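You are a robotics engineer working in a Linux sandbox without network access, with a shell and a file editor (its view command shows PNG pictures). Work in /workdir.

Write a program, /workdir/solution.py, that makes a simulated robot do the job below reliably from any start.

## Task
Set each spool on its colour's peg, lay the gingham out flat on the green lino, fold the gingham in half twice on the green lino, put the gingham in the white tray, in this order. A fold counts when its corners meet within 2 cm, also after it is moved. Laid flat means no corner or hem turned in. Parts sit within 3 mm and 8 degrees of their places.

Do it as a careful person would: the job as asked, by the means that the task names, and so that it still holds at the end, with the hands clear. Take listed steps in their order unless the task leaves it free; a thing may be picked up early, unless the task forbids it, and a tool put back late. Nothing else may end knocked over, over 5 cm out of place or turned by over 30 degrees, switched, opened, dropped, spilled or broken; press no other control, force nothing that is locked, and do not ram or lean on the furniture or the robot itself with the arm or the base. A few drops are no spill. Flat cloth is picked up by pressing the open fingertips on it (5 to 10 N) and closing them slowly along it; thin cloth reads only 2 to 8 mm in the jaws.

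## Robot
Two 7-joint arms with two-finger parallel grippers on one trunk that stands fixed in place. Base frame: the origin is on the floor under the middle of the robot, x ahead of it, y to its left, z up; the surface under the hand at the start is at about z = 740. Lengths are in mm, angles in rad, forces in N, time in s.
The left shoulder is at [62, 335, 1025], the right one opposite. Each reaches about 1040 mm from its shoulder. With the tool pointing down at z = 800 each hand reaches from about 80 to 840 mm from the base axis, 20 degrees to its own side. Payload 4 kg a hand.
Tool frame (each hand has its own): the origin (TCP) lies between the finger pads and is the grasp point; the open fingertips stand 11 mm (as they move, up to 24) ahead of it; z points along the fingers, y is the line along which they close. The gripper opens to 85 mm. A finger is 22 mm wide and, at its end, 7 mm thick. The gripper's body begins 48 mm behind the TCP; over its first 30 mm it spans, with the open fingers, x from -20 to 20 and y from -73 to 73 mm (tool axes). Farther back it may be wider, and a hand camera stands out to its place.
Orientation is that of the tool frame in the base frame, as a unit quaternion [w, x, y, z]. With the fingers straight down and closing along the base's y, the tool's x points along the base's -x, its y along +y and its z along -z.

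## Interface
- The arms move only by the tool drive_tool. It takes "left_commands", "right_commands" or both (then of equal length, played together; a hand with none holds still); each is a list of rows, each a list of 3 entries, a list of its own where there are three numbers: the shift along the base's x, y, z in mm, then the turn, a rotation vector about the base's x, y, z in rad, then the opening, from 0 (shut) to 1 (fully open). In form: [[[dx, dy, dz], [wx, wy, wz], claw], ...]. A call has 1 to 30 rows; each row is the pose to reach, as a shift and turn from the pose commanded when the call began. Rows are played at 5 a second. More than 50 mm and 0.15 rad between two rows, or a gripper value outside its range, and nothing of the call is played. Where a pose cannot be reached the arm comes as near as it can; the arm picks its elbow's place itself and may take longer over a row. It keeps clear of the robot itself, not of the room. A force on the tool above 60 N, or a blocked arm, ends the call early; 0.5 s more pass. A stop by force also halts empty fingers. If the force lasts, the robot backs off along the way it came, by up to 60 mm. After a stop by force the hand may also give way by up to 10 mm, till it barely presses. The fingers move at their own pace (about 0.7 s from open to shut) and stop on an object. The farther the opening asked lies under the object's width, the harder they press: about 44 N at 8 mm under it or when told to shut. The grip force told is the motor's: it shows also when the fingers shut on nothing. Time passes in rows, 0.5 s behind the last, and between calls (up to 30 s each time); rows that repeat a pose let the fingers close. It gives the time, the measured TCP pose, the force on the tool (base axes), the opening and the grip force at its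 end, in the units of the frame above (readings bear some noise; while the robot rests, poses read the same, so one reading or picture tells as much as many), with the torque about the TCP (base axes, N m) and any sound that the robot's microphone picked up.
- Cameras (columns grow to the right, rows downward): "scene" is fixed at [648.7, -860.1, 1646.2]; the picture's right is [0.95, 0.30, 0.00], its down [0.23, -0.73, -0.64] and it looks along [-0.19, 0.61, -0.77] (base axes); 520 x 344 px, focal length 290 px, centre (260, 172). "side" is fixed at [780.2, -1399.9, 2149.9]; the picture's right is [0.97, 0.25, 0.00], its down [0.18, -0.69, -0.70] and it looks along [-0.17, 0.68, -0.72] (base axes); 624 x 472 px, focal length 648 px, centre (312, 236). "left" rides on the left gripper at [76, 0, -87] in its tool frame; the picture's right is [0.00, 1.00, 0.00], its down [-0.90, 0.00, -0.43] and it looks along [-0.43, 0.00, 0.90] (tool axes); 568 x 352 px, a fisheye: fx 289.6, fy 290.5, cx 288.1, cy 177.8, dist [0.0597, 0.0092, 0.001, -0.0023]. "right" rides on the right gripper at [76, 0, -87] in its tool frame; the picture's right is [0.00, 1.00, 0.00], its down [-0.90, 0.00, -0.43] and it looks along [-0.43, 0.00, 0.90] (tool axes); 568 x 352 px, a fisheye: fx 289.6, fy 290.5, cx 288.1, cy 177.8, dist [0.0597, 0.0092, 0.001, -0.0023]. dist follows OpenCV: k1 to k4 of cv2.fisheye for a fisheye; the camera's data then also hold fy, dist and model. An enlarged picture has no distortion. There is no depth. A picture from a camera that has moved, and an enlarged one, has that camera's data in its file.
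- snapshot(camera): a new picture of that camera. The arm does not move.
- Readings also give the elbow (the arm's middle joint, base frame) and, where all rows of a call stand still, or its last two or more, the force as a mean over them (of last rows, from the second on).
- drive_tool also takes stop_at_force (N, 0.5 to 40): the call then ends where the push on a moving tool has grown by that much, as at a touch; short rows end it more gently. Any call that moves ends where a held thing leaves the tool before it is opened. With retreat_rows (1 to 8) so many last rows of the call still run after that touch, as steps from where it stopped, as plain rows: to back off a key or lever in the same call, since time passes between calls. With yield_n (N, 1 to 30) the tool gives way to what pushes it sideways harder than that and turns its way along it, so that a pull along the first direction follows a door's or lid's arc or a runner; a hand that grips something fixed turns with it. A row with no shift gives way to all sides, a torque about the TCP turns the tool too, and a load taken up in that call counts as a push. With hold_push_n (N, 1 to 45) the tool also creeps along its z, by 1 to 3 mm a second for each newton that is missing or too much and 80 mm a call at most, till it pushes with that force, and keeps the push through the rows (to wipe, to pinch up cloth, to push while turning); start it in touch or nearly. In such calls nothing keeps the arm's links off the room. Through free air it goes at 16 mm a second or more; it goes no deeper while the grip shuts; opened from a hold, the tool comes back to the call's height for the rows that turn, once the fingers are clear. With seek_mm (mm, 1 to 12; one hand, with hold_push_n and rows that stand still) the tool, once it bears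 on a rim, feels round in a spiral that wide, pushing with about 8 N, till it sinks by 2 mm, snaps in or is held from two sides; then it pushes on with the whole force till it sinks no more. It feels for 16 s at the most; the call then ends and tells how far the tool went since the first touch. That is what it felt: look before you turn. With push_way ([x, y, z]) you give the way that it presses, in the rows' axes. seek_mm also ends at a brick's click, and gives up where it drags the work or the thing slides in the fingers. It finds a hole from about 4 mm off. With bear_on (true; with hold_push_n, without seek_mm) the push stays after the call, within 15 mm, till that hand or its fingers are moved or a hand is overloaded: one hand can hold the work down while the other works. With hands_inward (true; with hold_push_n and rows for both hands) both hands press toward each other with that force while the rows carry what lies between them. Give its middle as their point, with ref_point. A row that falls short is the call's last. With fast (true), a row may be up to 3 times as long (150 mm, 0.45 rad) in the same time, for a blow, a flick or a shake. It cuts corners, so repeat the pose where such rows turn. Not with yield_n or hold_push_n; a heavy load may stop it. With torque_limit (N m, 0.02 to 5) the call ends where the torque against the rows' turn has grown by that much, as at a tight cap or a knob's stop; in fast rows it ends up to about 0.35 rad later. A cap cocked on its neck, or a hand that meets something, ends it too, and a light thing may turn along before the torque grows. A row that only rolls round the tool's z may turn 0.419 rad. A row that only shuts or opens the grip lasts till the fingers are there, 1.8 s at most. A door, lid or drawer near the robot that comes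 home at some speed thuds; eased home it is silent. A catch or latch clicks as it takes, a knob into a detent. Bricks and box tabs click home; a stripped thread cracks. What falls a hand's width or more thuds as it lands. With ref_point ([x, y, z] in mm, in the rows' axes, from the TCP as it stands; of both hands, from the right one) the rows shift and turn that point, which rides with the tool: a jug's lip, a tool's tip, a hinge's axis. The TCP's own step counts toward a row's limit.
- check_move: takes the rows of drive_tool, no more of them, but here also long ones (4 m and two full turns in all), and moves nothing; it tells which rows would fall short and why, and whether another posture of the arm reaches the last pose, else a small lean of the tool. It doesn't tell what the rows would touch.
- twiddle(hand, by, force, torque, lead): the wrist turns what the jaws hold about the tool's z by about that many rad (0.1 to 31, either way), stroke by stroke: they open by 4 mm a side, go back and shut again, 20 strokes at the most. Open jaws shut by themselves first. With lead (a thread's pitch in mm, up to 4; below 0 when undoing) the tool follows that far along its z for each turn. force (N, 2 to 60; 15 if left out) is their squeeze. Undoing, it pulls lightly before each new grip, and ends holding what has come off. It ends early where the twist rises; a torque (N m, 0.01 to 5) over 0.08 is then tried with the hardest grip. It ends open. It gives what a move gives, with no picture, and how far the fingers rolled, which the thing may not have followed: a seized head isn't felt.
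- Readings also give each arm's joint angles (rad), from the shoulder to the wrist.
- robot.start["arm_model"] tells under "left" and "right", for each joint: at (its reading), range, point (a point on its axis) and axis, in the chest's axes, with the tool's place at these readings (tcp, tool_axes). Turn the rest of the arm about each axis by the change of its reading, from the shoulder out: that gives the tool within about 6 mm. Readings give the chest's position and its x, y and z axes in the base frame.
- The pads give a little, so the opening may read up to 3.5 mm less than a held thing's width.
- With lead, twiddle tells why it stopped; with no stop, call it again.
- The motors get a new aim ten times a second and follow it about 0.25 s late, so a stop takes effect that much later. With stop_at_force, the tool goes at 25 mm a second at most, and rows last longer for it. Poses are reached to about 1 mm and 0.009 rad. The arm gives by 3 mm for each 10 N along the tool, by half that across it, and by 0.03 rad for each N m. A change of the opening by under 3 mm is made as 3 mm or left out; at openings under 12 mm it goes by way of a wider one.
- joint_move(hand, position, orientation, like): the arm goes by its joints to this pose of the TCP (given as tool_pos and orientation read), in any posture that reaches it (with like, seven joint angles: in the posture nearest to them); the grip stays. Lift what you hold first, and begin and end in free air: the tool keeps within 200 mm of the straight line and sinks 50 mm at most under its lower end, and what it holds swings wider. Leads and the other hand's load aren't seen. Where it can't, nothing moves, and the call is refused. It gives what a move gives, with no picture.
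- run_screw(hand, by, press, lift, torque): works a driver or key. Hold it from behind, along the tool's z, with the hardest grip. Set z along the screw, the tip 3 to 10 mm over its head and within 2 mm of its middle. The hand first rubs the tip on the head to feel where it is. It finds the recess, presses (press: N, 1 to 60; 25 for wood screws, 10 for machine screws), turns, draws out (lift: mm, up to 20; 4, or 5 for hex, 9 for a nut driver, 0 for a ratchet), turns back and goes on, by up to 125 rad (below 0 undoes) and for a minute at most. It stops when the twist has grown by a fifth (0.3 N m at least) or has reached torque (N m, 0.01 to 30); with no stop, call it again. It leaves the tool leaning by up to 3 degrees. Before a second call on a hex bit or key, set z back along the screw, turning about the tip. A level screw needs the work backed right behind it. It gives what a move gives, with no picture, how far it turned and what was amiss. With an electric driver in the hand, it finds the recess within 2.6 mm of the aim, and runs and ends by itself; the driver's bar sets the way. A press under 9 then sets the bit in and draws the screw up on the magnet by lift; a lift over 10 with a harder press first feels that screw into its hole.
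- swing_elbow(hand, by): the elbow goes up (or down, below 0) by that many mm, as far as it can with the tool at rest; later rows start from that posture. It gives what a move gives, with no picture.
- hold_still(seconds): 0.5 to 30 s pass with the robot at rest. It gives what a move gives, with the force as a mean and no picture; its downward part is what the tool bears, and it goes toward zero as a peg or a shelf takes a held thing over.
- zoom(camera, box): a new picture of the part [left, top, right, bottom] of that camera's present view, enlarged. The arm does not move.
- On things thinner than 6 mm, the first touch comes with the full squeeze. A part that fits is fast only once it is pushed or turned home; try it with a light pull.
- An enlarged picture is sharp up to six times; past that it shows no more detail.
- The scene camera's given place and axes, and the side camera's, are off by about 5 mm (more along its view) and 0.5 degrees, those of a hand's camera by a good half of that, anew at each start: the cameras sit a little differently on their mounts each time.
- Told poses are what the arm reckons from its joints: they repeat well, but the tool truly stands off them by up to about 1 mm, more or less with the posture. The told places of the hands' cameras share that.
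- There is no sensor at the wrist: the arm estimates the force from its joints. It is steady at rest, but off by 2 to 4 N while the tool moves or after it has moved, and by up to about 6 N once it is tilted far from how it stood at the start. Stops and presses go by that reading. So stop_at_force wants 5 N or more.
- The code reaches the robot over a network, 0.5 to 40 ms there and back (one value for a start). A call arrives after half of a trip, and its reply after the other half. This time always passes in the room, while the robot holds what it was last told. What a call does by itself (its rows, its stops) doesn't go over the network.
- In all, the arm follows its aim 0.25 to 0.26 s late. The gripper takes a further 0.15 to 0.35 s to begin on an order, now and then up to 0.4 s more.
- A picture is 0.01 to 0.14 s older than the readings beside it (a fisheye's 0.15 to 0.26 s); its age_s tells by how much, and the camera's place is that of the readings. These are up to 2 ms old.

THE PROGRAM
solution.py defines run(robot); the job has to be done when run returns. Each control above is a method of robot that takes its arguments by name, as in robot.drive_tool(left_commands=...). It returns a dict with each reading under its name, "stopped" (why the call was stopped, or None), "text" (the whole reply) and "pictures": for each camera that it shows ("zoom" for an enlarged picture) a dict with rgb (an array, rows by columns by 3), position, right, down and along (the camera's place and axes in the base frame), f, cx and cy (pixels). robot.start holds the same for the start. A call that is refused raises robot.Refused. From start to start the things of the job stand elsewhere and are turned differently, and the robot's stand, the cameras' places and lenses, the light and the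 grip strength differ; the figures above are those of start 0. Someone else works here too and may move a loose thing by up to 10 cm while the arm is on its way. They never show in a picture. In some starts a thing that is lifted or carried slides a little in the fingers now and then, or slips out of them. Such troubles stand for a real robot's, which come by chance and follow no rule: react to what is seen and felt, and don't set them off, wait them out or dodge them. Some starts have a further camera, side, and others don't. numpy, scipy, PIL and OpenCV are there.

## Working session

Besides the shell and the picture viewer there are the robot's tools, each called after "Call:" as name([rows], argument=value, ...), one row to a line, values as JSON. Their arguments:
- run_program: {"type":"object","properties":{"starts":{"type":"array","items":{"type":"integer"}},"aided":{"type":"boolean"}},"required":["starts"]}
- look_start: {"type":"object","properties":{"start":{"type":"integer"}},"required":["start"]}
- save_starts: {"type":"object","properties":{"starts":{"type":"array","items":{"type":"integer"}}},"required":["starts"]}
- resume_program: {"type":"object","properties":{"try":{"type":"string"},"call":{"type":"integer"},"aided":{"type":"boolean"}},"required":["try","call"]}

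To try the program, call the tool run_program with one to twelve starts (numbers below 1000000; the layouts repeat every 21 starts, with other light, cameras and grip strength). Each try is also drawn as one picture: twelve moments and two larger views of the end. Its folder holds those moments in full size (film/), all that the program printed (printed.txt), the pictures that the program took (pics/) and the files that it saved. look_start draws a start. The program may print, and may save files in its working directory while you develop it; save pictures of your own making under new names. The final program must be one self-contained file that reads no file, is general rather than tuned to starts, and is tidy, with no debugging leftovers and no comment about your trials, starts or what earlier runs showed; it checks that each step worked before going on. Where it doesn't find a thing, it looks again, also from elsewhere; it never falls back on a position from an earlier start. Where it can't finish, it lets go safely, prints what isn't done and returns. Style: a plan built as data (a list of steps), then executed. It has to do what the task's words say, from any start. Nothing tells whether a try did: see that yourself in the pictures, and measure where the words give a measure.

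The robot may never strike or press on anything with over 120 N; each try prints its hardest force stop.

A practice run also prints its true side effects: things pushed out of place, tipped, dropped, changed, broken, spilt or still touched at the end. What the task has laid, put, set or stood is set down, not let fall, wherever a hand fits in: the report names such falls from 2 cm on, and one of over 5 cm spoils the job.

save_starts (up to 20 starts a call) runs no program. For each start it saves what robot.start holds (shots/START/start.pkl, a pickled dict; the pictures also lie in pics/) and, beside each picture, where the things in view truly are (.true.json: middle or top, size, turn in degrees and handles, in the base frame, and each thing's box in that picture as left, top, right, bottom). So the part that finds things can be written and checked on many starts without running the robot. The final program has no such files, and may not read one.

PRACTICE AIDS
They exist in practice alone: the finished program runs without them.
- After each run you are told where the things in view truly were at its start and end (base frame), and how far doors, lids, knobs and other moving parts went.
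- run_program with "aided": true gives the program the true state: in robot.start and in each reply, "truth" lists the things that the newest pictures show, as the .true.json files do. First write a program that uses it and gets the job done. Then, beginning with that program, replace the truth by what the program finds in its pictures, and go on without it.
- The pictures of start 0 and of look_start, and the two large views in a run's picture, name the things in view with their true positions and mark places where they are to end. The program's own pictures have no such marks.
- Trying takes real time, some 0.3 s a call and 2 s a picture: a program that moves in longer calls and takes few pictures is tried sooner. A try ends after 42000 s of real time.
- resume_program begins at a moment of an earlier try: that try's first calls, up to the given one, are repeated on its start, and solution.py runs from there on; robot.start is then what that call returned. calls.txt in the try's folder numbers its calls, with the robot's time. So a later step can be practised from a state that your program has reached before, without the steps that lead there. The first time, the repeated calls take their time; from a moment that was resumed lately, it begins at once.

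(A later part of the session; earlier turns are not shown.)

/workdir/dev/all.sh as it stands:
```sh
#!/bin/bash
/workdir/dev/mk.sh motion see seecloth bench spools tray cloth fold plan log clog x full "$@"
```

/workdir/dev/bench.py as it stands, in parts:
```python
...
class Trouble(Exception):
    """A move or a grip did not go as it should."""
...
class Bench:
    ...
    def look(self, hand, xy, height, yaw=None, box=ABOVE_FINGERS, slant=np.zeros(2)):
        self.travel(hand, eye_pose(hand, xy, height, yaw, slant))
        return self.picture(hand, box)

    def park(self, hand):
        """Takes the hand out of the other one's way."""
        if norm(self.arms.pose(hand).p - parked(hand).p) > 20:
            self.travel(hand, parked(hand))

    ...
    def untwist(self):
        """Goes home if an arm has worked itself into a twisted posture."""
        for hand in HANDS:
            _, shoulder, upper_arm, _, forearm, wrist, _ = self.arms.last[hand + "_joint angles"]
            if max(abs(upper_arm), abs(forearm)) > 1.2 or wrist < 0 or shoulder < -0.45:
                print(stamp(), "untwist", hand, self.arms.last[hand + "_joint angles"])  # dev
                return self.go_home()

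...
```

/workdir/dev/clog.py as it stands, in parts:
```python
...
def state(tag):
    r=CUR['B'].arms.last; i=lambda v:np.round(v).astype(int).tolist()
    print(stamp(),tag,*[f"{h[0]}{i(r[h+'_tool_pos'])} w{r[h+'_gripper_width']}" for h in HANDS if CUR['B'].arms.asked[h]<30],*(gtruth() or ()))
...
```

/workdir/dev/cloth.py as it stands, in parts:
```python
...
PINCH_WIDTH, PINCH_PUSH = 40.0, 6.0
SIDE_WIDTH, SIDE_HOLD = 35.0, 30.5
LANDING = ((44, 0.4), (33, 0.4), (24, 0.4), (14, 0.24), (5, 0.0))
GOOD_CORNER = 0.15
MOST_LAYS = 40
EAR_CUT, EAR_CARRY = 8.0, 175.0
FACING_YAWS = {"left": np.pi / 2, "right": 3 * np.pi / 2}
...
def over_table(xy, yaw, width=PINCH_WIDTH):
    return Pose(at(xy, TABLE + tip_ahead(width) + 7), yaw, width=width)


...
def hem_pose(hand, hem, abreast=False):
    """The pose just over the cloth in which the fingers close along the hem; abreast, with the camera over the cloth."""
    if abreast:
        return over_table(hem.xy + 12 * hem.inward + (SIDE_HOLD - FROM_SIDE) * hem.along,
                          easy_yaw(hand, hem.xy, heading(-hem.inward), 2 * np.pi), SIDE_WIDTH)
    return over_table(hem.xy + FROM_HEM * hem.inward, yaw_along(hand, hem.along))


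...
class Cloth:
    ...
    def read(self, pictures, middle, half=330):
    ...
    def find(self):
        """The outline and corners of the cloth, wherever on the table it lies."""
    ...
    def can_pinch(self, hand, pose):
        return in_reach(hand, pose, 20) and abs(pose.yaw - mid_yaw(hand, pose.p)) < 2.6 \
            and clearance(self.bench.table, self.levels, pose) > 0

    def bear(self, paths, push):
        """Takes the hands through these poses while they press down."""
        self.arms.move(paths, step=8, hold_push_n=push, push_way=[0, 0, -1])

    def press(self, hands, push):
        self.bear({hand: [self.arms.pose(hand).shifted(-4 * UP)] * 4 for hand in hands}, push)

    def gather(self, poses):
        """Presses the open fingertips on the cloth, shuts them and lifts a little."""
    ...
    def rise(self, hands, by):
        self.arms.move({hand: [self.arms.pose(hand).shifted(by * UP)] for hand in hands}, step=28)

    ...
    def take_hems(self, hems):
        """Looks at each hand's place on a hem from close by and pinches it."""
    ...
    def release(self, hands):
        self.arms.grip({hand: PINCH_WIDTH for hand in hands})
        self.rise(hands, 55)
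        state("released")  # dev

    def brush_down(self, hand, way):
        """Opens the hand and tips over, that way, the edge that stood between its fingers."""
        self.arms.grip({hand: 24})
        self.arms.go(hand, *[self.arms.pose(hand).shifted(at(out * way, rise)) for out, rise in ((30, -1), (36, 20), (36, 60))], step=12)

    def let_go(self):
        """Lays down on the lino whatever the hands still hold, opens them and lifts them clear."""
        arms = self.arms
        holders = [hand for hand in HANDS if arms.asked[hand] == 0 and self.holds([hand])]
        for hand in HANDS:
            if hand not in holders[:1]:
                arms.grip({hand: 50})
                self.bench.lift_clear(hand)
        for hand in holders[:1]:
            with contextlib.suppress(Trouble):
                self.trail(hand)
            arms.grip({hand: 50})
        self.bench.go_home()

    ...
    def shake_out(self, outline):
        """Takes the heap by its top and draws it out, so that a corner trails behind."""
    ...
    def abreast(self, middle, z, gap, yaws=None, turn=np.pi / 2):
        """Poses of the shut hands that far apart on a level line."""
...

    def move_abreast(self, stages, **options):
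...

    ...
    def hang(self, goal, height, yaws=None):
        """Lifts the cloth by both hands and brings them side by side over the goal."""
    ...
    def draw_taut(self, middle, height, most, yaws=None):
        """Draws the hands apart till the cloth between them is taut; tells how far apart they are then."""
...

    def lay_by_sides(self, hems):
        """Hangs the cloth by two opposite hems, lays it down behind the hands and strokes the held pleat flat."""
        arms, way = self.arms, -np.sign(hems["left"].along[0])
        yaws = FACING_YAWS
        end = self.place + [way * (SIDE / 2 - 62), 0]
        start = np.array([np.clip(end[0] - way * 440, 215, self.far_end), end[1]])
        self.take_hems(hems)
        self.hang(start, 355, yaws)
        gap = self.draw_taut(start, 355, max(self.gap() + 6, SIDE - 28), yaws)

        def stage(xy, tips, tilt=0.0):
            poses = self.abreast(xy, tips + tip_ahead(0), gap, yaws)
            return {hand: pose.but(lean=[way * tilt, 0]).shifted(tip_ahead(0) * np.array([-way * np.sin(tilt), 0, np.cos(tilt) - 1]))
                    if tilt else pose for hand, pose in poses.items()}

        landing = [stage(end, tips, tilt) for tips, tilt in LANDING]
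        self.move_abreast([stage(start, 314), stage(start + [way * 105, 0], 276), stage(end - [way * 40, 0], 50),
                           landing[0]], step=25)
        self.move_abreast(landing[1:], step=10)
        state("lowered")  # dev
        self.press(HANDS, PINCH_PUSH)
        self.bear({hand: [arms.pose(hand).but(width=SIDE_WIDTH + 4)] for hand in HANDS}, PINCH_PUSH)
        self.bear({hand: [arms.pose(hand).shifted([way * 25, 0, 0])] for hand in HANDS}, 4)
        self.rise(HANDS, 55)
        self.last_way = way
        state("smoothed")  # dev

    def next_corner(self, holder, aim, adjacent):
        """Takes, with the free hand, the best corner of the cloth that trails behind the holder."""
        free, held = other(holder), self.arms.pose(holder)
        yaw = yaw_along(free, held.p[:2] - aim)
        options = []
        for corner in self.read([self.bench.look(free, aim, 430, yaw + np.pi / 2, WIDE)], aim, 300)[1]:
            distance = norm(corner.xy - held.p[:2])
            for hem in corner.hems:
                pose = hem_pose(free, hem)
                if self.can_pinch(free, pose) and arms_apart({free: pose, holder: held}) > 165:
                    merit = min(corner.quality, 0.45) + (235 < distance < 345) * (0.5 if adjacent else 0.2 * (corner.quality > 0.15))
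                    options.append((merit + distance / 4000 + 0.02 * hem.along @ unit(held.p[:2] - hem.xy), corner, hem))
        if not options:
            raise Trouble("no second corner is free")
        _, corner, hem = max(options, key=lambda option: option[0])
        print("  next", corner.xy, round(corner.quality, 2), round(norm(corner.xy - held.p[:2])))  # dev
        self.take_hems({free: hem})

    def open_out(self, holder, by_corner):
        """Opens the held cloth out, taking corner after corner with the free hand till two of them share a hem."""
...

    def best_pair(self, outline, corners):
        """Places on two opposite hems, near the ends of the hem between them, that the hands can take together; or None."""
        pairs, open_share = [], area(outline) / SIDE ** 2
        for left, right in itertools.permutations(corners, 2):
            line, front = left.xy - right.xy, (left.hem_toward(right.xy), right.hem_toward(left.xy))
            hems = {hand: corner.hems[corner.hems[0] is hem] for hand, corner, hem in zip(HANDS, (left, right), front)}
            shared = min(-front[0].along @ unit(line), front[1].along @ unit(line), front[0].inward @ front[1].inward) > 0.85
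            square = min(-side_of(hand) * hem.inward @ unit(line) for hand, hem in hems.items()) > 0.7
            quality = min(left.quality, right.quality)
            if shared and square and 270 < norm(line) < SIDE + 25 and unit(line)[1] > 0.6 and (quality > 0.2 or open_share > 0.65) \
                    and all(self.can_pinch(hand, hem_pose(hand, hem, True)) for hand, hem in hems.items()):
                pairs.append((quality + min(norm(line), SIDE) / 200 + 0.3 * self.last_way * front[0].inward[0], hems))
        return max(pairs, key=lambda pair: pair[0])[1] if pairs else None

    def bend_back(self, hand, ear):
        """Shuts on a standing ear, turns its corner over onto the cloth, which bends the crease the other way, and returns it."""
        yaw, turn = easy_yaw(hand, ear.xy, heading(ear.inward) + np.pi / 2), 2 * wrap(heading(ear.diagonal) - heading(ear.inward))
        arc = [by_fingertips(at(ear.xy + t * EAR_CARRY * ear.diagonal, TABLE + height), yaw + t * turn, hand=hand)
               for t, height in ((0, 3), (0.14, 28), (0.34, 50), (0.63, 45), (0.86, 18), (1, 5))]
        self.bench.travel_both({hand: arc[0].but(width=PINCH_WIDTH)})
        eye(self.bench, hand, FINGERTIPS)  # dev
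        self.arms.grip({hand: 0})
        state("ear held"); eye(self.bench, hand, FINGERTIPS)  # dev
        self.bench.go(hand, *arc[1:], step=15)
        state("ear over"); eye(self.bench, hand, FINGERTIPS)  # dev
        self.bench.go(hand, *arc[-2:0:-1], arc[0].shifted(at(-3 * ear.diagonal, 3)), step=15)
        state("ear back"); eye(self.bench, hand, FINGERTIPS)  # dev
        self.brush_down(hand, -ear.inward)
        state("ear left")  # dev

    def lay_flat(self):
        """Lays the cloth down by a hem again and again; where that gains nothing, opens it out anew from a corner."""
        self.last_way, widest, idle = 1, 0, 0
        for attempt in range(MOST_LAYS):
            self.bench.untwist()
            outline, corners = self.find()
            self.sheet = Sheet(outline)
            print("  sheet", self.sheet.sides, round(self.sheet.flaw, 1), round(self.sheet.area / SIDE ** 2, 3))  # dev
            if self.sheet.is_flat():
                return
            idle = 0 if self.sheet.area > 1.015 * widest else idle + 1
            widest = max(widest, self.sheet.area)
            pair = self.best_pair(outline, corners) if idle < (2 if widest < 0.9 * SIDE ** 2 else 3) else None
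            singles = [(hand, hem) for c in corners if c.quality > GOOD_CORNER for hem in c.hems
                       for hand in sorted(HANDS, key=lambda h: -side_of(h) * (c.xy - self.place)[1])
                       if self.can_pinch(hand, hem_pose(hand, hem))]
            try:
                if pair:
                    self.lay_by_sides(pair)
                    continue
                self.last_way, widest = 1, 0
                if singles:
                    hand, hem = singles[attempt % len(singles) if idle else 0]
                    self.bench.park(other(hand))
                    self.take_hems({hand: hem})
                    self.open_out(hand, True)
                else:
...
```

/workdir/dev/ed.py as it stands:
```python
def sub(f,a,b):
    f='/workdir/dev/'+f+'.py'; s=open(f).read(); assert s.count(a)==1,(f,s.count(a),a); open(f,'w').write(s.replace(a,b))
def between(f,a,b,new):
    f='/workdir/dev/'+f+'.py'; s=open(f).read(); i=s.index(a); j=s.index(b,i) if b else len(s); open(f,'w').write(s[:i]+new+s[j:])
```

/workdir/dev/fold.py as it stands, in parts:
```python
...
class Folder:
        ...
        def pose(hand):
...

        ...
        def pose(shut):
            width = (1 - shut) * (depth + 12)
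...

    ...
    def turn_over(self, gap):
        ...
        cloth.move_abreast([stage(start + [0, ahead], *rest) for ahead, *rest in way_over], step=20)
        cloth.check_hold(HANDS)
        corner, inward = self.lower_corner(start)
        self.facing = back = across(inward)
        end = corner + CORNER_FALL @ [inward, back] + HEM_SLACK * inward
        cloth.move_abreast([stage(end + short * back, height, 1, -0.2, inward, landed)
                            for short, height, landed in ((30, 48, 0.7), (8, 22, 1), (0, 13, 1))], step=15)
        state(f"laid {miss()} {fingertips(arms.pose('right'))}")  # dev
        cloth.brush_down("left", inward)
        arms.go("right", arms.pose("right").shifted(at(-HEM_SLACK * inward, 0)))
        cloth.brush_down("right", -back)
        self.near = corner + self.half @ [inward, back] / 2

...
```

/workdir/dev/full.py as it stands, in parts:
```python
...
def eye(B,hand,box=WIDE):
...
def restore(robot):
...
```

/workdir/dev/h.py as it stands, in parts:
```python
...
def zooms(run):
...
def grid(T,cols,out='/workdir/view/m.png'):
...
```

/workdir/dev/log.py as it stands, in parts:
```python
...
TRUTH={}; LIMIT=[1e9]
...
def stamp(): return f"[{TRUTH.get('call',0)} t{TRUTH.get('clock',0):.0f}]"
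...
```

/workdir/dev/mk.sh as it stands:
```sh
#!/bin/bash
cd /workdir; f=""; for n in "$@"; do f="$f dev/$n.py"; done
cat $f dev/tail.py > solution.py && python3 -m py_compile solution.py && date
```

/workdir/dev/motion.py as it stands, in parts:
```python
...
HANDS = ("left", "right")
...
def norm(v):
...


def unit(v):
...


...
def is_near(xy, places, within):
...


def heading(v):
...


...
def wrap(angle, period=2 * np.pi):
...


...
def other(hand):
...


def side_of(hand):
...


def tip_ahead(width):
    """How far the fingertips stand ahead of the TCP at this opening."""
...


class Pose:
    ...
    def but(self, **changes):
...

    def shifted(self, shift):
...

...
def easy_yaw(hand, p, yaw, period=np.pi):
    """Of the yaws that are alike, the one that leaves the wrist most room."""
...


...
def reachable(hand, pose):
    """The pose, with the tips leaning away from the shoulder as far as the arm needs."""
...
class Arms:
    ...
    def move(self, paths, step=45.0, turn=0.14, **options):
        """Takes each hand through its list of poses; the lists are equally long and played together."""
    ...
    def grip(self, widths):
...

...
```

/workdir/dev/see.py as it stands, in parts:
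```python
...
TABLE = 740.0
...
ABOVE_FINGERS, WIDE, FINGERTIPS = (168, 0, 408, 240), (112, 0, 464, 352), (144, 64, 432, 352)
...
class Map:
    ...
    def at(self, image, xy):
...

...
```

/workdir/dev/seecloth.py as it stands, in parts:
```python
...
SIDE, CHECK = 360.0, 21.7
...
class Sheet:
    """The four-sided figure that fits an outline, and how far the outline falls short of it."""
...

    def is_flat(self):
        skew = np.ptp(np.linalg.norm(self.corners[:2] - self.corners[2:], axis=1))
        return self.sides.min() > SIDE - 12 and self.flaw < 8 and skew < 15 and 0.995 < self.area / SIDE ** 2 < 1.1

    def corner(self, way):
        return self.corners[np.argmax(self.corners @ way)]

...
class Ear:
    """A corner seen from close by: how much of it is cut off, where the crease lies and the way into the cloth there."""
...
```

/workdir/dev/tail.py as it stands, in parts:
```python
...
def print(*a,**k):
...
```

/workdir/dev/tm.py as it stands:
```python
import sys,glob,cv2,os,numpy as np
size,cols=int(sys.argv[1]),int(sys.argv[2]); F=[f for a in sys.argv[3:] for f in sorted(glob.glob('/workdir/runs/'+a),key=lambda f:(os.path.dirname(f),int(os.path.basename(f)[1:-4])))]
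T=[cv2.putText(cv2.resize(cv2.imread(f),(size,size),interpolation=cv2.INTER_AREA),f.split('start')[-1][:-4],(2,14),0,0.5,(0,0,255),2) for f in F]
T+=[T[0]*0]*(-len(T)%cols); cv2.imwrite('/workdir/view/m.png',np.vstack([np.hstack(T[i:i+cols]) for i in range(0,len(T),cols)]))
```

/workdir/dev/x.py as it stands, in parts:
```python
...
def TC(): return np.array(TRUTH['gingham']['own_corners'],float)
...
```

Call:
resume_program(try="227_start153", call=238, aided=true)

```text
start 153: the program ran to its end; ended at 430 s after 26 calls; force stops 0; side effects: none; picture: runs/241_start153/film.png
truly, at the start (base frame, mm): red linen spool middle [443.0, 207.0, 769.0], turned -90.0 degrees; green linen spool middle [596.0, 129.0, 754.0], turned 179.0 degrees; blue linen spool middle [323.0, 207.0, 769.0], turned -90.0 degrees; yellow linen spool middle [374.0, 236.0, 769.0], turned 98.0 degrees; black linen spool middle [503.0, 207.0, 769.0], turned -90.0 degrees; gingham middle [729.0, 203.0, 760.0], its own corners [[753.0, 173.0, 741.0], [737.0, 76.0, 755.0], [762.0, 111.0, 757.0], [608.0, 318.0, 742.0]], 27% lying open; green lino top [540.0, -85.0, 740.0], turned -90.0 degrees; fabric tray top [441.0, -406.0, 744.0], turned -84.0 degrees; thread stand middle [443.0, 295.0, 772.0], turned -90.0 degrees; thread board middle [443.0, 255.0, 744.0], turned -90.0 degrees; white tray middle [441.0, -406.0, 755.0], turned -84.0 degrees
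truly, at the end (base frame, mm): red linen spool middle [326.0, 296.0, 787.0], turned -68.0 degrees; green linen spool middle [386.0, 296.0, 787.0], turned -23.0 degrees; blue linen spool middle [446.0, 297.0, 787.0], turned -90.0 degrees; yellow linen spool middle [506.0, 297.0, 787.0], turned -172.0 degrees; black linen spool middle [566.0, 297.0, 787.0], turned -61.0 degrees; gingham middle [500.0, -74.0, 741.0], its own corners [[343.0, -280.0, 744.0], [693.0, -242.0, 742.0], [651.0, 131.0, 745.0], [301.0, 91.0, 741.0]], 100% lying open; green lino top [540.0, -85.0, 740.0], turned -90.0 degrees; fabric tray top [441.0, -406.0, 744.0], turned -84.0 degrees; white tray middle [441.0, -406.0, 755.0], turned -84.0 degrees; yellow painting t-shirt middle [716.0, -410.0, 775.0], its own corners (two of the hem, then the upper outer ends) [[797.0, -414.0, 742.0], [721.0, -433.0, 741.0], [700.0, -311.0, 741.0], [777.0, -483.0, 743.0]], the middle of its top edge [624.0, -357.0, 742.0], 17% lying open; thread stand middle [446.0, 296.0, 772.0], turned -90.0 degrees; thread board middle [443.0, 255.0, 744.0], turned -90.0 degrees; mailer leaflet middle [932.0, -320.0, 873.0], turned -90.0 degrees
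```

```bash
cd /workdir; cut -c1-200 runs/241_start153/log.txt; python3 dev/tm.py 270 5 '241*/[tp]0*.jpg'
```

```text
[6 t401] see [([657, 133], 0.78, 7), ([301, 96], 0.75, 4), ([695, -222], 0.28, 16), ([343, -280], 0.14, 0)] 0.98
[356.1 369.3 358.  383.5] 10.936141967773438
[6 t401] now [[343, -280, 744], [679, -219, 770], [651, 131, 745], [299, 93, 741]] 0.98
[10 t409] corner 1 right slant 0.5 real [0.28, -0.03] cut 17.1 turn -26 true [ 2. 17.] 30.0
[13 t413] ear held r[689, -204, 767] w1.4 [[343, -280, 744], [675, -211, 771], [650, 132, 745], [300, 93, 741]] 0.99
[15 t417] ear over r[551, -96, 770] w1.4 [[343, -280, 744], [547, -112, 774], [650, 132, 745], [300, 93, 741]] 0.9
[17 t421] ear back r[692, -206, 770] w1.4 [[343, -280, 744], [677, -213, 774], [651, 131, 745], [302, 91, 741]] 0.99
[20 t424] ear left r[707, -238, 830] w23.8 [[343, -280, 744], [693, -242, 742], [651, 131, 745], [301, 91, 741]] 1.0
[23 t426] corner 1 right slant 0.5 real [0.28, -0.03] cut 6.2 turn 40 true [-0.  8.] 2.0
[26 t430] corner 1 right slant -0.4 real [-0.57, 0.01] cut 6.9 turn 27 true [3. 8.] 2.0
```

View /workdir/view/m.png

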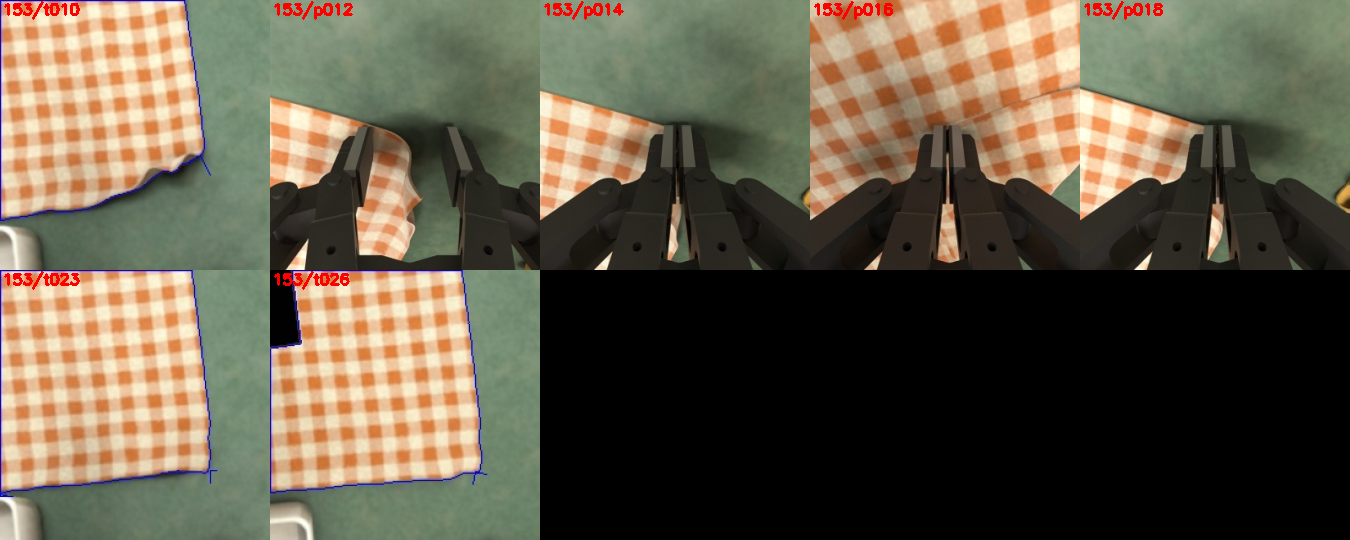

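```bash
cd /workdir && cp dev/cloth.py dev/cloth_v20.py && cat > /tmp/p.py <<'EOF'
exec(open('dev/ed.py').read())
between('cloth','    def lay_by_sides(self, hems):','    def next_corner','''    def lay_by_sides(self, hems, over=False):
        """Hangs the cloth by two opposite hems, lays it down behind the hands, turned over if asked, and strokes the held pleat flat."""
        arms, way = self.arms, np.sign(hems["left"].along[0]) * (1 if over else -1)
        yaws = FACING_YAWS
        end = self.place + [way * (SIDE / 2 - 62), 0]
        start = np.array([np.clip(end[0] - way * 440, 215, self.far_end), end[1]])
        self.take_hems(hems)
        self.hang(start, 355, yaws)
        gap = self.draw_taut(start, 355, max(self.gap() + 6, SIDE - 28), yaws)

        def stage(xy, tips, tilt=0.0):
            poses = self.abreast(xy, tips + tip_ahead(0), gap, yaws)
            return {hand: pose.but(lean=[way * tilt, 0]).shifted(tip_ahead(0) * np.array([-way * np.sin(tilt), 0, np.cos(tilt) - 1]))
                    if tilt else pose for hand, pose in poses.items()}

        landing = [stage(end, 12)] if over else [stage(end, tips, tilt) for tips, tilt in LANDING]
        self.move_abreast([stage(start, 314), stage(start + [way * 105, 0], 276), stage(end - [way * 40, 0], 50),
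                           landing[0]], step=25)
        if over:
            self.brush_down(HANDS, np.array([way, 0]))
        else:
            self.move_abreast(landing[1:], step=10)
            self.press(HANDS, PINCH_PUSH)
            self.bear({hand: [arms.pose(hand).but(width=SIDE_WIDTH + 4)] for hand in HANDS}, PINCH_PUSH)
            self.bear({hand: [arms.pose(hand).shifted([way * 25, 0, 0])] for hand in HANDS}, 4)
            self.rise(HANDS, 55)
        self.last_way = way
        state("smoothed")  # dev

''')
between('cloth','    def brush_down','    def let_go','''    def brush_down(self, hands, way):
        """Opens the hands and tips over, that way, the edge that stood between their fingers."""
        arms = self.arms
        arms.grip({hand: 24 for hand in hands})
        arms.move({hand: [arms.pose(hand).shifted(at(out * way, rise)) for out, rise in ((30, -1), (36, 20), (36, 60))]
                   for hand in hands}, step=12)

''')
sub('cloth','self.brush_down(hand, -ear.inward)','self.brush_down([hand], -ear.inward)')
sub('fold','cloth.brush_down("left",','cloth.brush_down(["left"],'); sub('fold','cloth.brush_down("right",','cloth.brush_down(["right"],'); sub('fold','brush_down(hand,','brush_down([hand],')
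sub('cloth','''    def lay_flat(self):''','''    def see_ear(self, hand, index, slant):
        """Looks at one of the sheet's corners along its diagonal: inward if the slant is above zero, else outward."""
        corner, ahead, _, behind = np.roll(self.sheet.corners, -index, 0)
        ways = [unit(ahead - corner), unit(behind - corner)]
        diagonal = unit(sum(ways))
        picture = self.bench.look(hand, corner + 50 * diagonal, 300, None, WIDE, slant * diagonal)
        ear = Ear(self.read([picture], corner + 75 * diagonal, 110)[0], corner, ways)
        note_ear(ear, ways, picture)  # dev
        return ear

    def mend_corner(self, index):
        """Bends the corner back if it stands up; tells whether it lies flat then."""
        hand = "left" if self.sheet.corners[index, 1] > self.sheet.middle[1] else "right"
        self.bench.park(other(hand))
        ear = self.see_ear(hand, index, 0.5)
        for _ in range(3):
            if not EAR_CUT < ear.cut < 42 or ear.cut - self.see_ear(hand, index, -0.4).cut < 4:
                break
            self.bend_back(hand, ear)
            ear = self.see_ear(hand, index, 0.5)
        return ear.cut <= EAR_CUT

    def lay_flat(self):''')
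sub('cloth','''            if self.sheet.is_flat():
                return
''','''            square = self.sheet.is_square()
            if square:
                mended = [self.mend_corner(index) for index in np.argsort(self.sheet.corners[:, 1])]
                outline, corners = self.find()
                self.sheet = Sheet(outline)
                print("  sheet", self.sheet.sides, round(self.sheet.flaw, 1), round(self.sheet.area / SIDE ** 2, 3))  # dev
                if all(mended) and self.sheet.is_flat():
                    return
''')
sub('cloth','if idle < (2 if widest < 0.9 * SIDE ** 2 else 3) else None','if idle < (6 if square else 2 if widest < 0.9 * SIDE ** 2 else 4) else None')
sub('cloth','self.lay_by_sides(pair)','self.lay_by_sides(pair, square and not all(mended) and idle % 3 == 1)')
sub('seecloth','''    def is_flat(self):''','''    def is_square(self):
        """Whether the hems lie open, if not yet all the corners."""
        return self.sides.min() > SIDE - 15 and self.area > 0.975 * SIDE ** 2

    def is_flat(self):''')
EOF
python3 /tmp/p.py; cat >> dev/full.py <<'EOF'
def note_ear(e,ways,p):
    d=e.diagonal; tr=''
    if 'gingham' in TRUTH: T=TC(); t=T[np.argmin(np.linalg.norm(T[:,:2]-e.tip,axis=1))]; tr=f"true {np.round((t[:2]-e.tip)@np.array(ways).T)} z{t[2]-740}"
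    print(stamp(),'EAR',np.round(e.tip),'slant',round((e.tip-p.eye[:2])@d/(p.eye[2]-TABLE),2),'cut',round(e.cut,1),'turn',round(np.degrees(wrap(heading(e.inward)-heading(d)))),tr)
def spoil(C,i,depth,width):
    c,a,_,b=np.roll(C.sheet.corners,-i,0); d=unit(unit(a-c)+unit(b-c)); hand=HANDS[int(c[1]<C.sheet.middle[1])]; C.bench.park(other(hand))
    C.gather({hand:reachable(hand,over_table(c+depth*d,easy_yaw(hand,c,heading(d)+np.pi/2),width))}); C.release([hand])
EOF
cat > dev/e91.py <<'EOF'
def run(robot):
    B,C,F,A=restore(robot)
    o,_=C.find(); C.sheet=Sheet(o)
    spoil(C,3,14,26)
    B.untwist(); o,cs=C.find(); C.sheet=Sheet(o)
    C.mend_corner(1); B.park('right'); C.see_ear('left',3,.5); C.see_ear('left',3,-.4)
    o,cs=C.find(); C.last_way=-1
    C.lay_by_sides(C.best_pair(o,cs),True)
    LIMIT[0]=TRUTH['clock']+75
    C.lay_flat()
EOF
dev/all.sh e91
```

```text
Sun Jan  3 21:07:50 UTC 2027
```

Call:
resume_program(try="227_start153", call=238, aided=true)

```text
start 153: the program ran to its end; ended at 573 s after 107 calls; force stops 0; side effects: cover fabric is still touched; picture: runs/242_start153/film.png
truly, at the start (base frame, mm): red linen spool middle [443.0, 207.0, 769.0], turned -90.0 degrees; green linen spool middle [596.0, 129.0, 754.0], turned 179.0 degrees; blue linen spool middle [323.0, 207.0, 769.0], turned -90.0 degrees; yellow linen spool middle [374.0, 236.0, 769.0], turned 98.0 degrees; black linen spool middle [503.0, 207.0, 769.0], turned -90.0 degrees; gingham middle [729.0, 203.0, 760.0], its own corners [[753.0, 173.0, 741.0], [737.0, 76.0, 755.0], [762.0, 111.0, 757.0], [608.0, 318.0, 742.0]], 27% lying open; green lino top [540.0, -85.0, 740.0], turned -90.0 degrees; fabric tray top [441.0, -406.0, 744.0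], turned -84.0 degrees; thread stand middle [443.0, 295.0, 772.0], turned -90.0 degrees; thread board middle [443.0, 255.0, 744.0], turned -90.0 degrees; white tray middle [441.0, -406.0, 755.0], turned -84.0 degrees
truly, at the end (base frame, mm): red linen spool middle [326.0, 296.0, 787.0], turned -68.0 degrees; green linen spool middle [386.0, 296.0, 787.0], turned -23.0 degrees; blue linen spool middle [446.0, 297.0, 787.0], turned -90.0 degrees; yellow linen spool middle [506.0, 297.0, 787.0], turned -172.0 degrees; black linen spool middle [566.0, 297.0, 787.0], turned -61.0 degrees; gingham middle [498.0, -46.0, 750.0], its own corners [[642.0, -234.0, 778.0], [328.0, -235.0, 741.0], [325.0, 143.0, 741.0], [643.0, 140.0, 782.0]], 89% lying open; green lino top [540.0, -85.0, 740.0], turned -90.0 degrees; fabric tray top [441.0, -406.0, 744.0], turned -84.0 degrees; yellow painting t-shirt middle [716.0, -410.0, 775.0], its own corners (two of the hem, then the upper outer ends) [[797.0, -414.0, 742.0], [721.0, -433.0, 741.0], [700.0, -311.0, 741.0], [777.0, -483.0, 743.0]], the middle of its top edge [624.0, -357.0, 742.0], 17% lying open; thread board middle [443.0, 255.0, 744.0], turned -90.0 degrees; thread stand middle [446.0, 296.0, 772.0], turned -90.0 degrees; white tray middle [441.0, -406.0, 755.0], turned -84.0 degrees; binding leaflet middle [932.0, 150.0, 873.0], turned -90.0 degrees; mailer leaflet middle [932.0, -320.0, 873.0], turned -90.0 degrees; wing nut middle [642.0, -620.0, 751.0], turned 7.0 degrees; wing nut middle [577.0, -620.0, 751.0], turned -10.0 degrees
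```

```bash
cd /workdir; grep -v " close\|stretch" runs/242_start153/log.txt | cut -c1-170; python3 dev/tm.py 220 6 '242*/[cv][0-9]*.jpg'
```

```text
[6 t401] see [([657, 133], 0.79, 7), ([301, 97], 0.73, 4), ([695, -222], 0.32, 16), ([343, -280], 0.14, 0)] 0.98
[11 t412] pinched l[314, 90, 793] w2.2 [[331, -270, 744], [669, -215, 767], [637, 143, 745], [309, 86, 768]] 0.98
[13 t414] released [[331, -270, 744], [670, -216, 767], [637, 143, 745], [293, 99, 741]] 0.99
[18 t421] see [([332, -270], 0.81, 1), ([644, 146], 0.76, 8), ([294, 103], 0.36, 4), ([685, -217], 0.36, 15)] 0.99
[22 t429] EAR [ 685. -212.] slant 0.33 cut 16.8 turn -28 true [-2. 16.] z27.0
[25 t432] EAR [ 688. -228.] slant -0.58 cut 6.4 turn -49 true [14. 16.] z27.0
[28 t436] ear held r[679, -199, 767] w1.4 [[334, -271, 744], [666, -204, 769], [643, 137, 745], [300, 97, 741]] 0.98
[30 t440] ear over r[541, -89, 769] w1.4 [[334, -271, 744], [539, -102, 772], [643, 137, 745], [300, 97, 741]] 0.89
[32 t444] ear back r[682, -201, 770] w1.4 [[336, -273, 744], [670, -207, 773], [644, 137, 745], [301, 95, 741]] 0.99
[35 t448] ear left r[697, -234, 830] w23.8 [[336, -273, 744], [685, -235, 742], [644, 137, 745], [301, 95, 741]] 1.0
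[38 t450] EAR [ 694. -234.] slant 0.26 cut 7.0 turn 6 true [-0.  9.] z2.0
[42 t457] EAR [293. 105.] slant 0.19 cut 12.0 turn 6 true [10.  7.] z1.0
[45 t461] EAR [294. 104.] slant -0.55 cut 11.2 turn 11 true [9. 6.] z1.0
[50 t468] see [([337, -273], 0.82, 1), ([651, 141], 0.78, 8), ([689, -233], 0.57, 5), ([302, 100], 0.4, 5)] 1.0
[59 t483] pinched l[619, 125, 790] w2.9 r[656, -224, 790] w2.5 [[350, -273, 744], [666, -237, 753], [624, 134, 752], [315, 98, 741]] 0.92
[61 t487] taut l[780, 133, 1095] w2.9 r[780, -219, 1094] w2.5 [[805, -226, 758], [804, -231, 1067], [802, 138, 1067], [788, 136, 769]] 0.09
[64 t496] smoothed l[356, 133, 836] w23.8 r[356, -219, 837] w24.5 [[701, -233, 742], [394, -232, 755], [403, 140, 754], [691, 136, 752]] 0.92
[64 t496] untwist left [-1.911, -0.637, -2.133, 2.084, -0.744, 0.834, 1.801]
[73 t515] see [([704, -234], 0.83, 3), ([374, 145], 0.63, 29), ([372, -236], 0.59, 22), ([705, 145], 0.46, 16)] 0.92
  sheet [327.4 382.2 328.8 377.3] 10.9 0.962
[82 t526] pinched l[404, 132, 794] w2.9 r[402, -222, 793] w2.9 [[683, -235, 741], [402, -235, 783], [403, 141, 784], [673, 134, 752]] 0.82
[84 t531] taut l[780, 135, 1095] w2.9 r[780, -220, 1095] w2.9 [[827, -231, 794], [784, -233, 1085], [782, 141, 1085], [794, 135, 801]] 0.12
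[90 t543] smoothed [[663, -232, 741], [361, -232, 754], [362, 142, 756], [652, 137, 752]] 0.93
[95 t548] see [([666, -233], 0.78, 3), ([336, -234], 0.7, 26), ([338, 147], 0.64, 24), ([666, 145], 0.43, 16)] 0.93
  sheet [328.  381.  327.6 378.9] 11.2 0.961
[104 t563] pinched l[629, 136, 789] w2.9 r[632, -219, 790] w2.5 [[641, -233, 753], [379, -233, 754], [377, 143, 756], [638, 141, 754]] 0.83
[106 t568] taut l[216, 135, 1096] w2.9 r[215, -222, 1095] w2.5 [[224, -235, 1058], [236, -233, 762], [245, 144, 760], [226, 141, 1062]] 0.09
ABORT
```

View /workdir/view/m.png

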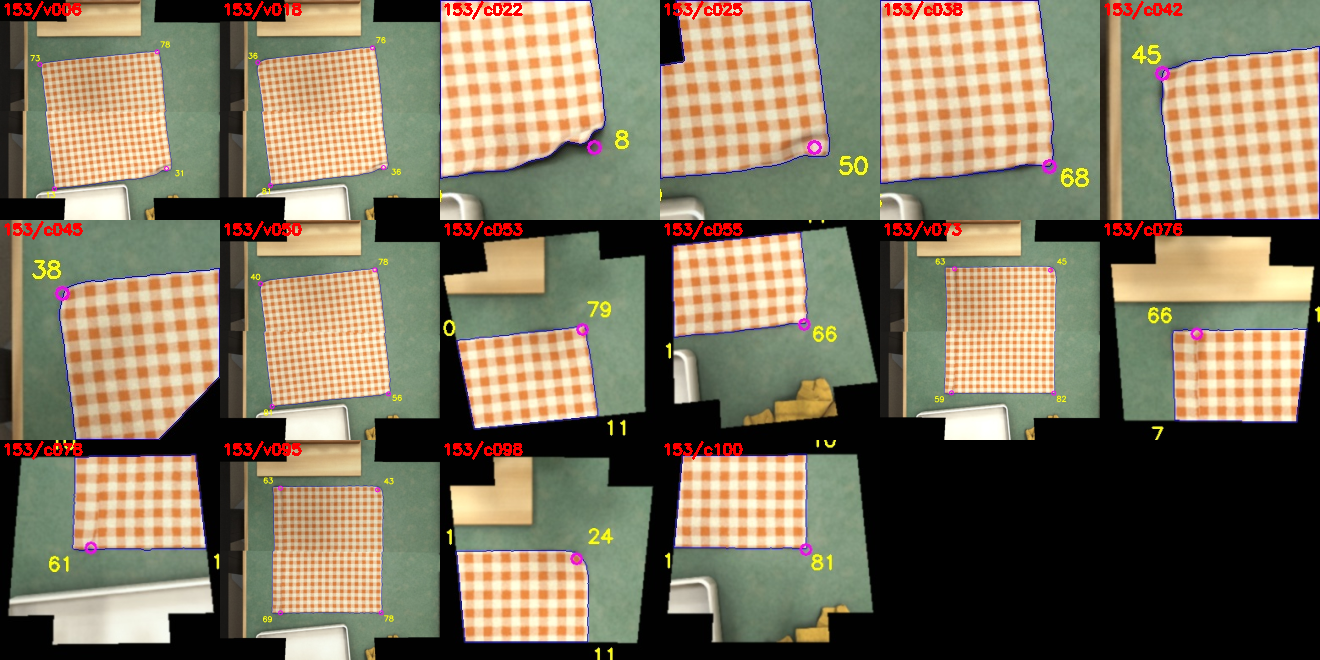

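```bash
cd /workdir && cat > /tmp/p.py <<'EOF'
exec(open('dev/ed.py').read())
s=open('dev/cloth.py').read(); s=s[:s.index('    def see_ear(')]+'''    def see_ear(self, hand, index, slant):
        """Looks at one of the sheet's corners along its diagonal: inward if the slant is above zero, else outward."""
        corner, ahead, _, behind = np.roll(self.sheet.corners, -index, 0)
        ways = [unit(ahead - corner), unit(behind - corner)]
        diagonal = unit(sum(ways))
        aim, yaw = corner + 70 * diagonal, side_of(hand) * np.pi / 4 if slant > 0 and diagonal[0] > 0 else None
        picture = self.bench.look(hand, aim, 280, yaw, WIDE, slant * diagonal)
        ear = Ear(self.read([picture], aim, 115)[0], corner, ways)
        note_ear(ear, ways, picture)  # dev
        return ear

    def mend_corner(self, index, patience):
        """Bends the corner back if it stands up, so that less of it seems cut off from inside; tells whether it lies flat then."""
        hand = "left" if self.sheet.corners[index, 1] > self.sheet.middle[1] else "right"
        self.bench.park(other(hand))
        ear = self.see_ear(hand, index, 0.6)
        for _ in range(3):
            if not EAR_CUT < ear.cut < 42 or self.see_ear(hand, index, -0.5).cut > (0.8 - 0.2 * patience) * ear.cut:
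                break
            self.bend_back(hand, ear)
            ear = self.see_ear(hand, index, 0.6)
        return ear.cut <= EAR_CUT

    def measure(self):
        self.bench.untwist()
        outline, corners = self.find()
        self.sheet = Sheet(outline)
        print("  sheet", self.sheet.sides, round(self.sheet.flaw, 1), round(self.sheet.area / SIDE ** 2, 3))  # dev
        return outline, corners

    def take_stock(self, patience):
        """Looks at the cloth and mends its corners if it lies open; gives its outline, its corners and those that stay turned in."""
        outline, corners = self.measure()
        sheet = self.sheet
        if not sheet.is_open():
            return outline, corners, []
        sound = [corner.xy for corner in corners if corner.quality > 0.65 and not sheet.is_flat()]
        turned_in = [sheet.corners[index] for index in np.argsort(sheet.corners[:, 1])
                     if not is_near(sheet.corners[index], sound, 15) and not self.mend_corner(index, patience)]
        return *self.measure(), turned_in

    def lay_again(self, outline, corners, turned_in):
        """Lays the cloth by a hem, if one can be taken; turns it over if trailing has not opened a corner that lies under it."""
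        sheet, way = self.sheet, self.last_way
        over = sheet.is_whole() and any(way * (corner - sheet.middle)[0] < 0 for corner in turned_in)
        pair = self.best_pair(outline, corners, -way if over else way)
        if pair:
            self.lay_by_sides(pair, over and way * pair["left"].along[0] < 0)
        return bool(pair)

    def open_anew(self, outline, corners, choice):
        """Opens the cloth out from one of its corners, or from its top if none shows."""
        self.last_way = 1
        singles = [(hand, hem) for c in corners if c.quality > GOOD_CORNER for hem in c.hems
                   for hand in sorted(HANDS, key=lambda h: -side_of(h) * (c.xy - self.place)[1])
                   if self.can_pinch(hand, hem_pose(hand, hem))]
        if not singles:
            return self.open_out(self.shake_out(outline), False)
        hand, hem = singles[choice % len(singles)]
        self.bench.park(other(hand))
        self.take_hems({hand: hem})
        self.open_out(hand, True)

    def lay_flat(self):
        """Lays the cloth down by a hem again and again; where that gains nothing, opens it out anew."""
        self.last_way, widest, idle = 1, 0, 0
        for attempt in range(MOST_LAYS):
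            try:
                outline, corners, turned_in = self.take_stock(idle < 2)
                if self.sheet.is_flat() and not turned_in:
                    return
                idle = 0 if self.sheet.area > 1.015 * widest else idle + 1
                widest = max(widest, self.sheet.area)
                most_idle = 7 if self.sheet.is_open() else 2 if widest < 0.9 * SIDE ** 2 else 3
                if idle >= most_idle or not self.lay_again(outline, corners, turned_in):
                    widest = 0
                    self.open_anew(outline, corners, attempt if idle else 0)
            except Trouble as trouble:
                print(f"gingham: {trouble}; looking again")
                self.let_go()
        raise Trouble("the gingham does not lie flat")
'''
open('dev/cloth.py','w').write(s)
sub('cloth','def best_pair(self, outline, corners):','def best_pair(self, outline, corners, way):')
sub('cloth','''"""Places on two opposite hems, near the ends of the hem between them, that the hands can take together; or None."""''','''"""Places on two opposite hems that the hands can take together, rather at the end that trails on that way; or None."""''')
sub('cloth','0.3 * self.last_way * front','0.3 * way * front')
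between('seecloth','    def is_square','    def corner(self','''    def is_open(self):
        return self.sides.min() > SIDE - 50 and self.area > 0.92 * SIDE ** 2 and self.flaw < 45

    def is_whole(self):
        return self.sides.min() > SIDE - 12

    def is_flat(self):
        skew = np.ptp(np.linalg.norm(self.corners[:2] - self.corners[2:], axis=1))
        return self.is_whole() and self.flaw < 8 and skew < 15 and 0.995 < self.area / SIDE ** 2 < 1.1

''')
EOF
python3 /tmp/p.py
cat > dev/e91.py <<'EOF'
def run(robot):
    B,C,F,A=restore(robot)
    o,_=C.find(); C.sheet=Sheet(o)
    spoil(C,3,14,26)
    LIMIT[0]=TRUTH['clock']+330
    C.lay_flat(); state('FLAT')
EOF
dev/all.sh e91
```

```text
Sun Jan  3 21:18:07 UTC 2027
```

Call:
resume_program(try="227_start153", call=238, aided=true)

```text
start 153: the program ran to its end; ended at 665 s after 169 calls; force stops 0; side effects: none; picture: runs/243_start153/film.png
truly, at the start (base frame, mm): red linen spool middle [443.0, 207.0, 769.0], turned -90.0 degrees; green linen spool middle [596.0, 129.0, 754.0], turned 179.0 degrees; blue linen spool middle [323.0, 207.0, 769.0], turned -90.0 degrees; yellow linen spool middle [374.0, 236.0, 769.0], turned 98.0 degrees; black linen spool middle [503.0, 207.0, 769.0], turned -90.0 degrees; gingham middle [729.0, 203.0, 760.0], its own corners [[753.0, 173.0, 741.0], [737.0, 76.0, 755.0], [762.0, 111.0, 757.0], [608.0, 318.0, 742.0]], 27% lying open; green lino top [540.0, -85.0, 740.0], turned -90.0 degrees; fabric tray top [441.0, -406.0, 744.0], turned -84.0 degrees; thread stand middle [443.0, 295.0, 772.0], turned -90.0 degrees; thread board middle [443.0, 255.0, 744.0], turned -90.0 degrees; white tray middle [441.0, -406.0, 755.0], turned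 -84.0 degrees
truly, at the end (base frame, mm): red linen spool middle [326.0, 296.0, 787.0], turned -68.0 degrees; green linen spool middle [386.0, 296.0, 787.0], turned -23.0 degrees; blue linen spool middle [446.0, 297.0, 787.0], turned -90.0 degrees; yellow linen spool middle [506.0, 297.0, 787.0], turned -172.0 degrees; black linen spool middle [566.0, 297.0, 787.0], turned -61.0 degrees; gingham middle [515.0, -42.0, 741.0], its own corners [[690.0, -231.0, 741.0], [337.0, -229.0, 741.0], [340.0, 146.0, 741.0], [693.0, 143.0, 746.0]], 100% lying open; green lino top [540.0, -85.0, 740.0], turned -90.0 degrees; fabric tray top [441.0, -406.0, 744.0], turned -84.0 degrees; thread board middle [443.0, 255.0, 744.0], turned -90.0 degrees; thread stand middle [446.0, 296.0, 772.0], turned -90.0 degrees; white tray middle [441.0, -406.0, 755.0], turned -84.0 degrees; yellow painting t-shirt middle [716.0, -410.0, 775.0], its own corners (two of the hem, then the upper outer ends) [[797.0, -414.0, 742.0], [721.0, -433.0, 741.0], [700.0, -311.0, 741.0], [777.0, -483.0, 743.0]], the middle of its top edge [624.0, -357.0, 742.0], 17% lying open
```

```bash
cd /workdir; grep -v " close\|stretch\| see \|pinched\|taut\|ear [ob]" runs/243_start153/log.txt | cut -c1-170
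```

```text
[13 t414] released [[336, -274, 744], [674, -218, 768], [644, 139, 745], [299, 93, 741]] 0.99
  sheet [356.1 373.8 359.1 382.2] 9.4 1.039
[22 t429] EAR [ 690. -215.] slant 0.32 cut 16.5 turn -27 true [-1. 16.] z28.0
[25 t432] EAR [ 693. -234.] slant -0.77 cut 4.5 turn -53 true [18. 17.] z28.0
[28 t437] ear held r[683, -201, 767] w1.4 [[337, -274, 744], [669, -207, 772], [648, 135, 745], [304, 92, 741]] 0.98
[35 t448] ear left r[701, -236, 830] w23.8 [[337, -274, 744], [685, -240, 741], [649, 134, 745], [304, 92, 741]] 1.0
[38 t451] EAR [ 694. -239.] slant 0.25 cut 7.4 turn 5 true [-0.  9.] z1.0
[42 t458] EAR [295. 101.] slant 0.26 cut 12.9 turn 9 true [10.  8.] z1.0
[45 t462] EAR [297. 102.] slant -0.74 cut 9.6 turn 0 true [10.  5.] z1.0
[45 t462] untwist left [-2.016, -0.698, -2.299, 1.381, -0.442, 1.532, 0.49]
  sheet [359.7 378.4 359.  376.9] 8.9 1.045
[67 t508] smoothed l[356, 133, 836] w24.5 r[356, -220, 836] w24.5 [[693, -238, 741], [393, -232, 749], [404, 141, 753], [693, 130, 749]] 0.92
  sheet [327.1 383.4 327.5 376.1] 11.1 0.959
[76 t522] EAR [ 366. -232.] slant 0.12 cut 1.3 turn 0 true [27.  1.] z9.0
[80 t528] EAR [704. 144.] slant 0.31 cut 12.7 turn 0 true [11. 15.] z9.0
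[83 t532] EAR [703. 143.] slant -0.73 cut 9.4 turn -1 true [10. 13.] z9.0
  sheet [326.7 384.1 327.4 376.6] 11.5 0.96
[105 t572] smoothed [[680, -236, 741], [330, -223, 748], [341, 152, 741], [687, 131, 749]] 0.99
  sheet [356.5 383.1 357.1 378.2] 11.5 1.046
[114 t585] EAR [696. 145.] slant 0.32 cut 10.1 turn -2 true [ 8. 15.] z9.0
[117 t588] EAR [696. 144.] slant -0.72 cut 7.4 turn 4 true [ 8. 13.] z9.0
  sheet [356.8 383.5 357.  378.6] 11.7 1.048
[139 t623] smoothed [[690, -232, 741], [337, -230, 741], [341, 144, 741], [684, 134, 749]] 1.0
  sheet [358.4 384.  357.2 375.4] 11.7 1.046
[148 t636] EAR [692. 149.] slant 0.34 cut 10.0 turn -4 true [ 8. 16.] z9.0
[151 t639] EAR [693. 148.] slant -0.72 cut 7.3 turn 12 true [ 9. 15.] z9.0
[154 t644] ear held l[685, 143, 767] w1.1 [[690, -232, 741], [337, -230, 741], [340, 144, 741], [687, 137, 749]] 1.0
[161 t655] ear left l[714, 169, 830] w24.1 [[690, -231, 741], [337, -229, 741], [340, 146, 741], [693, 143, 746]] 1.0
[164 t659] EAR [696. 151.] slant 0.34 cut 4.9 turn 0 true [3. 8.] z6.0
  sheet [356.7 384.6 359.  378.6] 6.4 1.052
[169 t665] FLAT [[690, -231, 741], [337, -229, 741], [340, 146, 741], [693, 143, 746]] 1.0
```

```bash
cd /workdir && cat > /tmp/p.py <<'EOF'
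exec(open('dev/ed.py').read())
between('cloth','    def see_ear(','    def measure(','''    def see_ear(self, hand, index, from_outside=True):
        """Looks at one of the sheet's corners along its diagonal."""
        corner, ahead, _, behind = np.roll(self.sheet.corners, -index, 0)
        ways = [unit(ahead - corner), unit(behind - corner)]
        diagonal = unit(sum(ways))
        depth, slant = (30, 0.3) if from_outside else (80, -0.45)
        yaw = side_of(hand) * np.pi / 4 if from_outside and diagonal[0] > 0 else None
        self.bench.untwist()
        picture = self.bench.look(hand, corner + depth * diagonal, 300, yaw, WIDE, slant * diagonal)
        ear = Ear(self.read([picture], corner + 70 * diagonal, 115)[0], corner, ways)
        note_ear(ear, ways, picture)  # dev
        return ear

    def mend_corner(self, index):
        """Bends the corner back if a small part of it is creased or a larger one stands up; tells whether it lies flat then."""
        hand = "left" if self.sheet.corners[index, 1] > self.sheet.middle[1] else "right"
        self.bench.park(other(hand))
        ear, before = self.see_ear(hand, index), 45.0
        while EAR_CUT < ear.cut < before - 3 and (ear.cut < 17 or self.see_ear(hand, index, False).cut < self.standing * ear.cut):
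            self.bend_back(hand, ear)
            ear, before = self.see_ear(hand, index), ear.cut
        return ear.cut <= EAR_CUT

''')
sub('cloth','def mend_corner(self, index):','def mend_corner(self, index, idle):')
sub('cloth','''        while EAR_CUT < ear.cut < before - 3 and (ear.cut < 17 or self.see_ear(hand, index, False).cut < self.standing * ear.cut):
''','''        while EAR_CUT < ear.cut < before - 3:
            if ear.cut > 17 and self.see_ear(hand, index, False).cut > (0.6 + 0.08 * idle) * ear.cut:
                break
''')
sub('cloth','def take_stock(self, patience)','def take_stock(self, idle)'); sub('cloth','self.mend_corner(index, patience)','self.mend_corner(index, idle)'); sub('cloth','take_stock(idle < 2)','take_stock(idle)')
sub('cloth','EAR_CUT, EAR_CARRY = 8.0','EAR_CUT, EAR_CARRY = 8.5'); sub('seecloth','self.flaw < 8 and','self.flaw < 9 and')
EOF
python3 /tmp/p.py
grep -n "FOLD" runs/237_start16[27]/log.txt | cut -c1-130; cat > /tmp/t.py <<'EOF'
exec(open('/workdir/dev/h.py').read())
T=[]
for run,c in (('237_start162',503),('237_start167',467)):
    Z=zooms(run); print([k for k in Z if c-12<k<c+4])
    k=max(k for k in Z if k<=c); T.append(cv2.resize(cv2.imread(Z[k]),(500,500),interpolation=cv2.INTER_AREA)); T.append(cv2.resize(cv2.imread(f'/workdir/runs/{run}/t{k:03d}.jpg'),(500,500)))
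grid(T,2)
EOF
python3 /tmp/t.py
```

```text
runs/237_start162/log.txt:111:[435 t752] FOLD u [4.6 3.1] v [0.9 6.5] flaw 6.2 miss [3, 6, 353, 355, 358, 360] [[533, 126, 742], [
runs/237_start162/log.txt:121:[469 t822] FOLD u [8.7 5. ] v [4.4 4.8] flaw 5.1 miss [5, 8, 10, 10, 12, 14] l[400, 480, 1070] w24.5
runs/237_start162/log.txt:131:[503 t884] FOLD u [31.1 10.1] v [6.6 5.5] flaw 9.7 miss [5, 8, 9, 9, 10, 13] [[517, -318, 748], [505
runs/237_start167/log.txt:92:[398 t718] FOLD u [0.6 2.7] v [3.  7.4] flaw 8.1 miss [4, 8, 369, 370, 377, 378] [[522, -234, 742], [
runs/237_start167/log.txt:102:[432 t788] FOLD u [6.9 5.9] v [3.6 3.9] flaw 7.4 miss [7, 8, 11, 14, 14, 14] l[400, 480, 1070] w23.7
runs/237_start167/log.txt:112:[467 t855] FOLD u [ 5.2 14.3] v [ 2.5 31.6] flaw 11.7 miss [2, 4, 11, 12, 13, 14] [[537, -311, 752],
[500, 503]
[464, 467]
```

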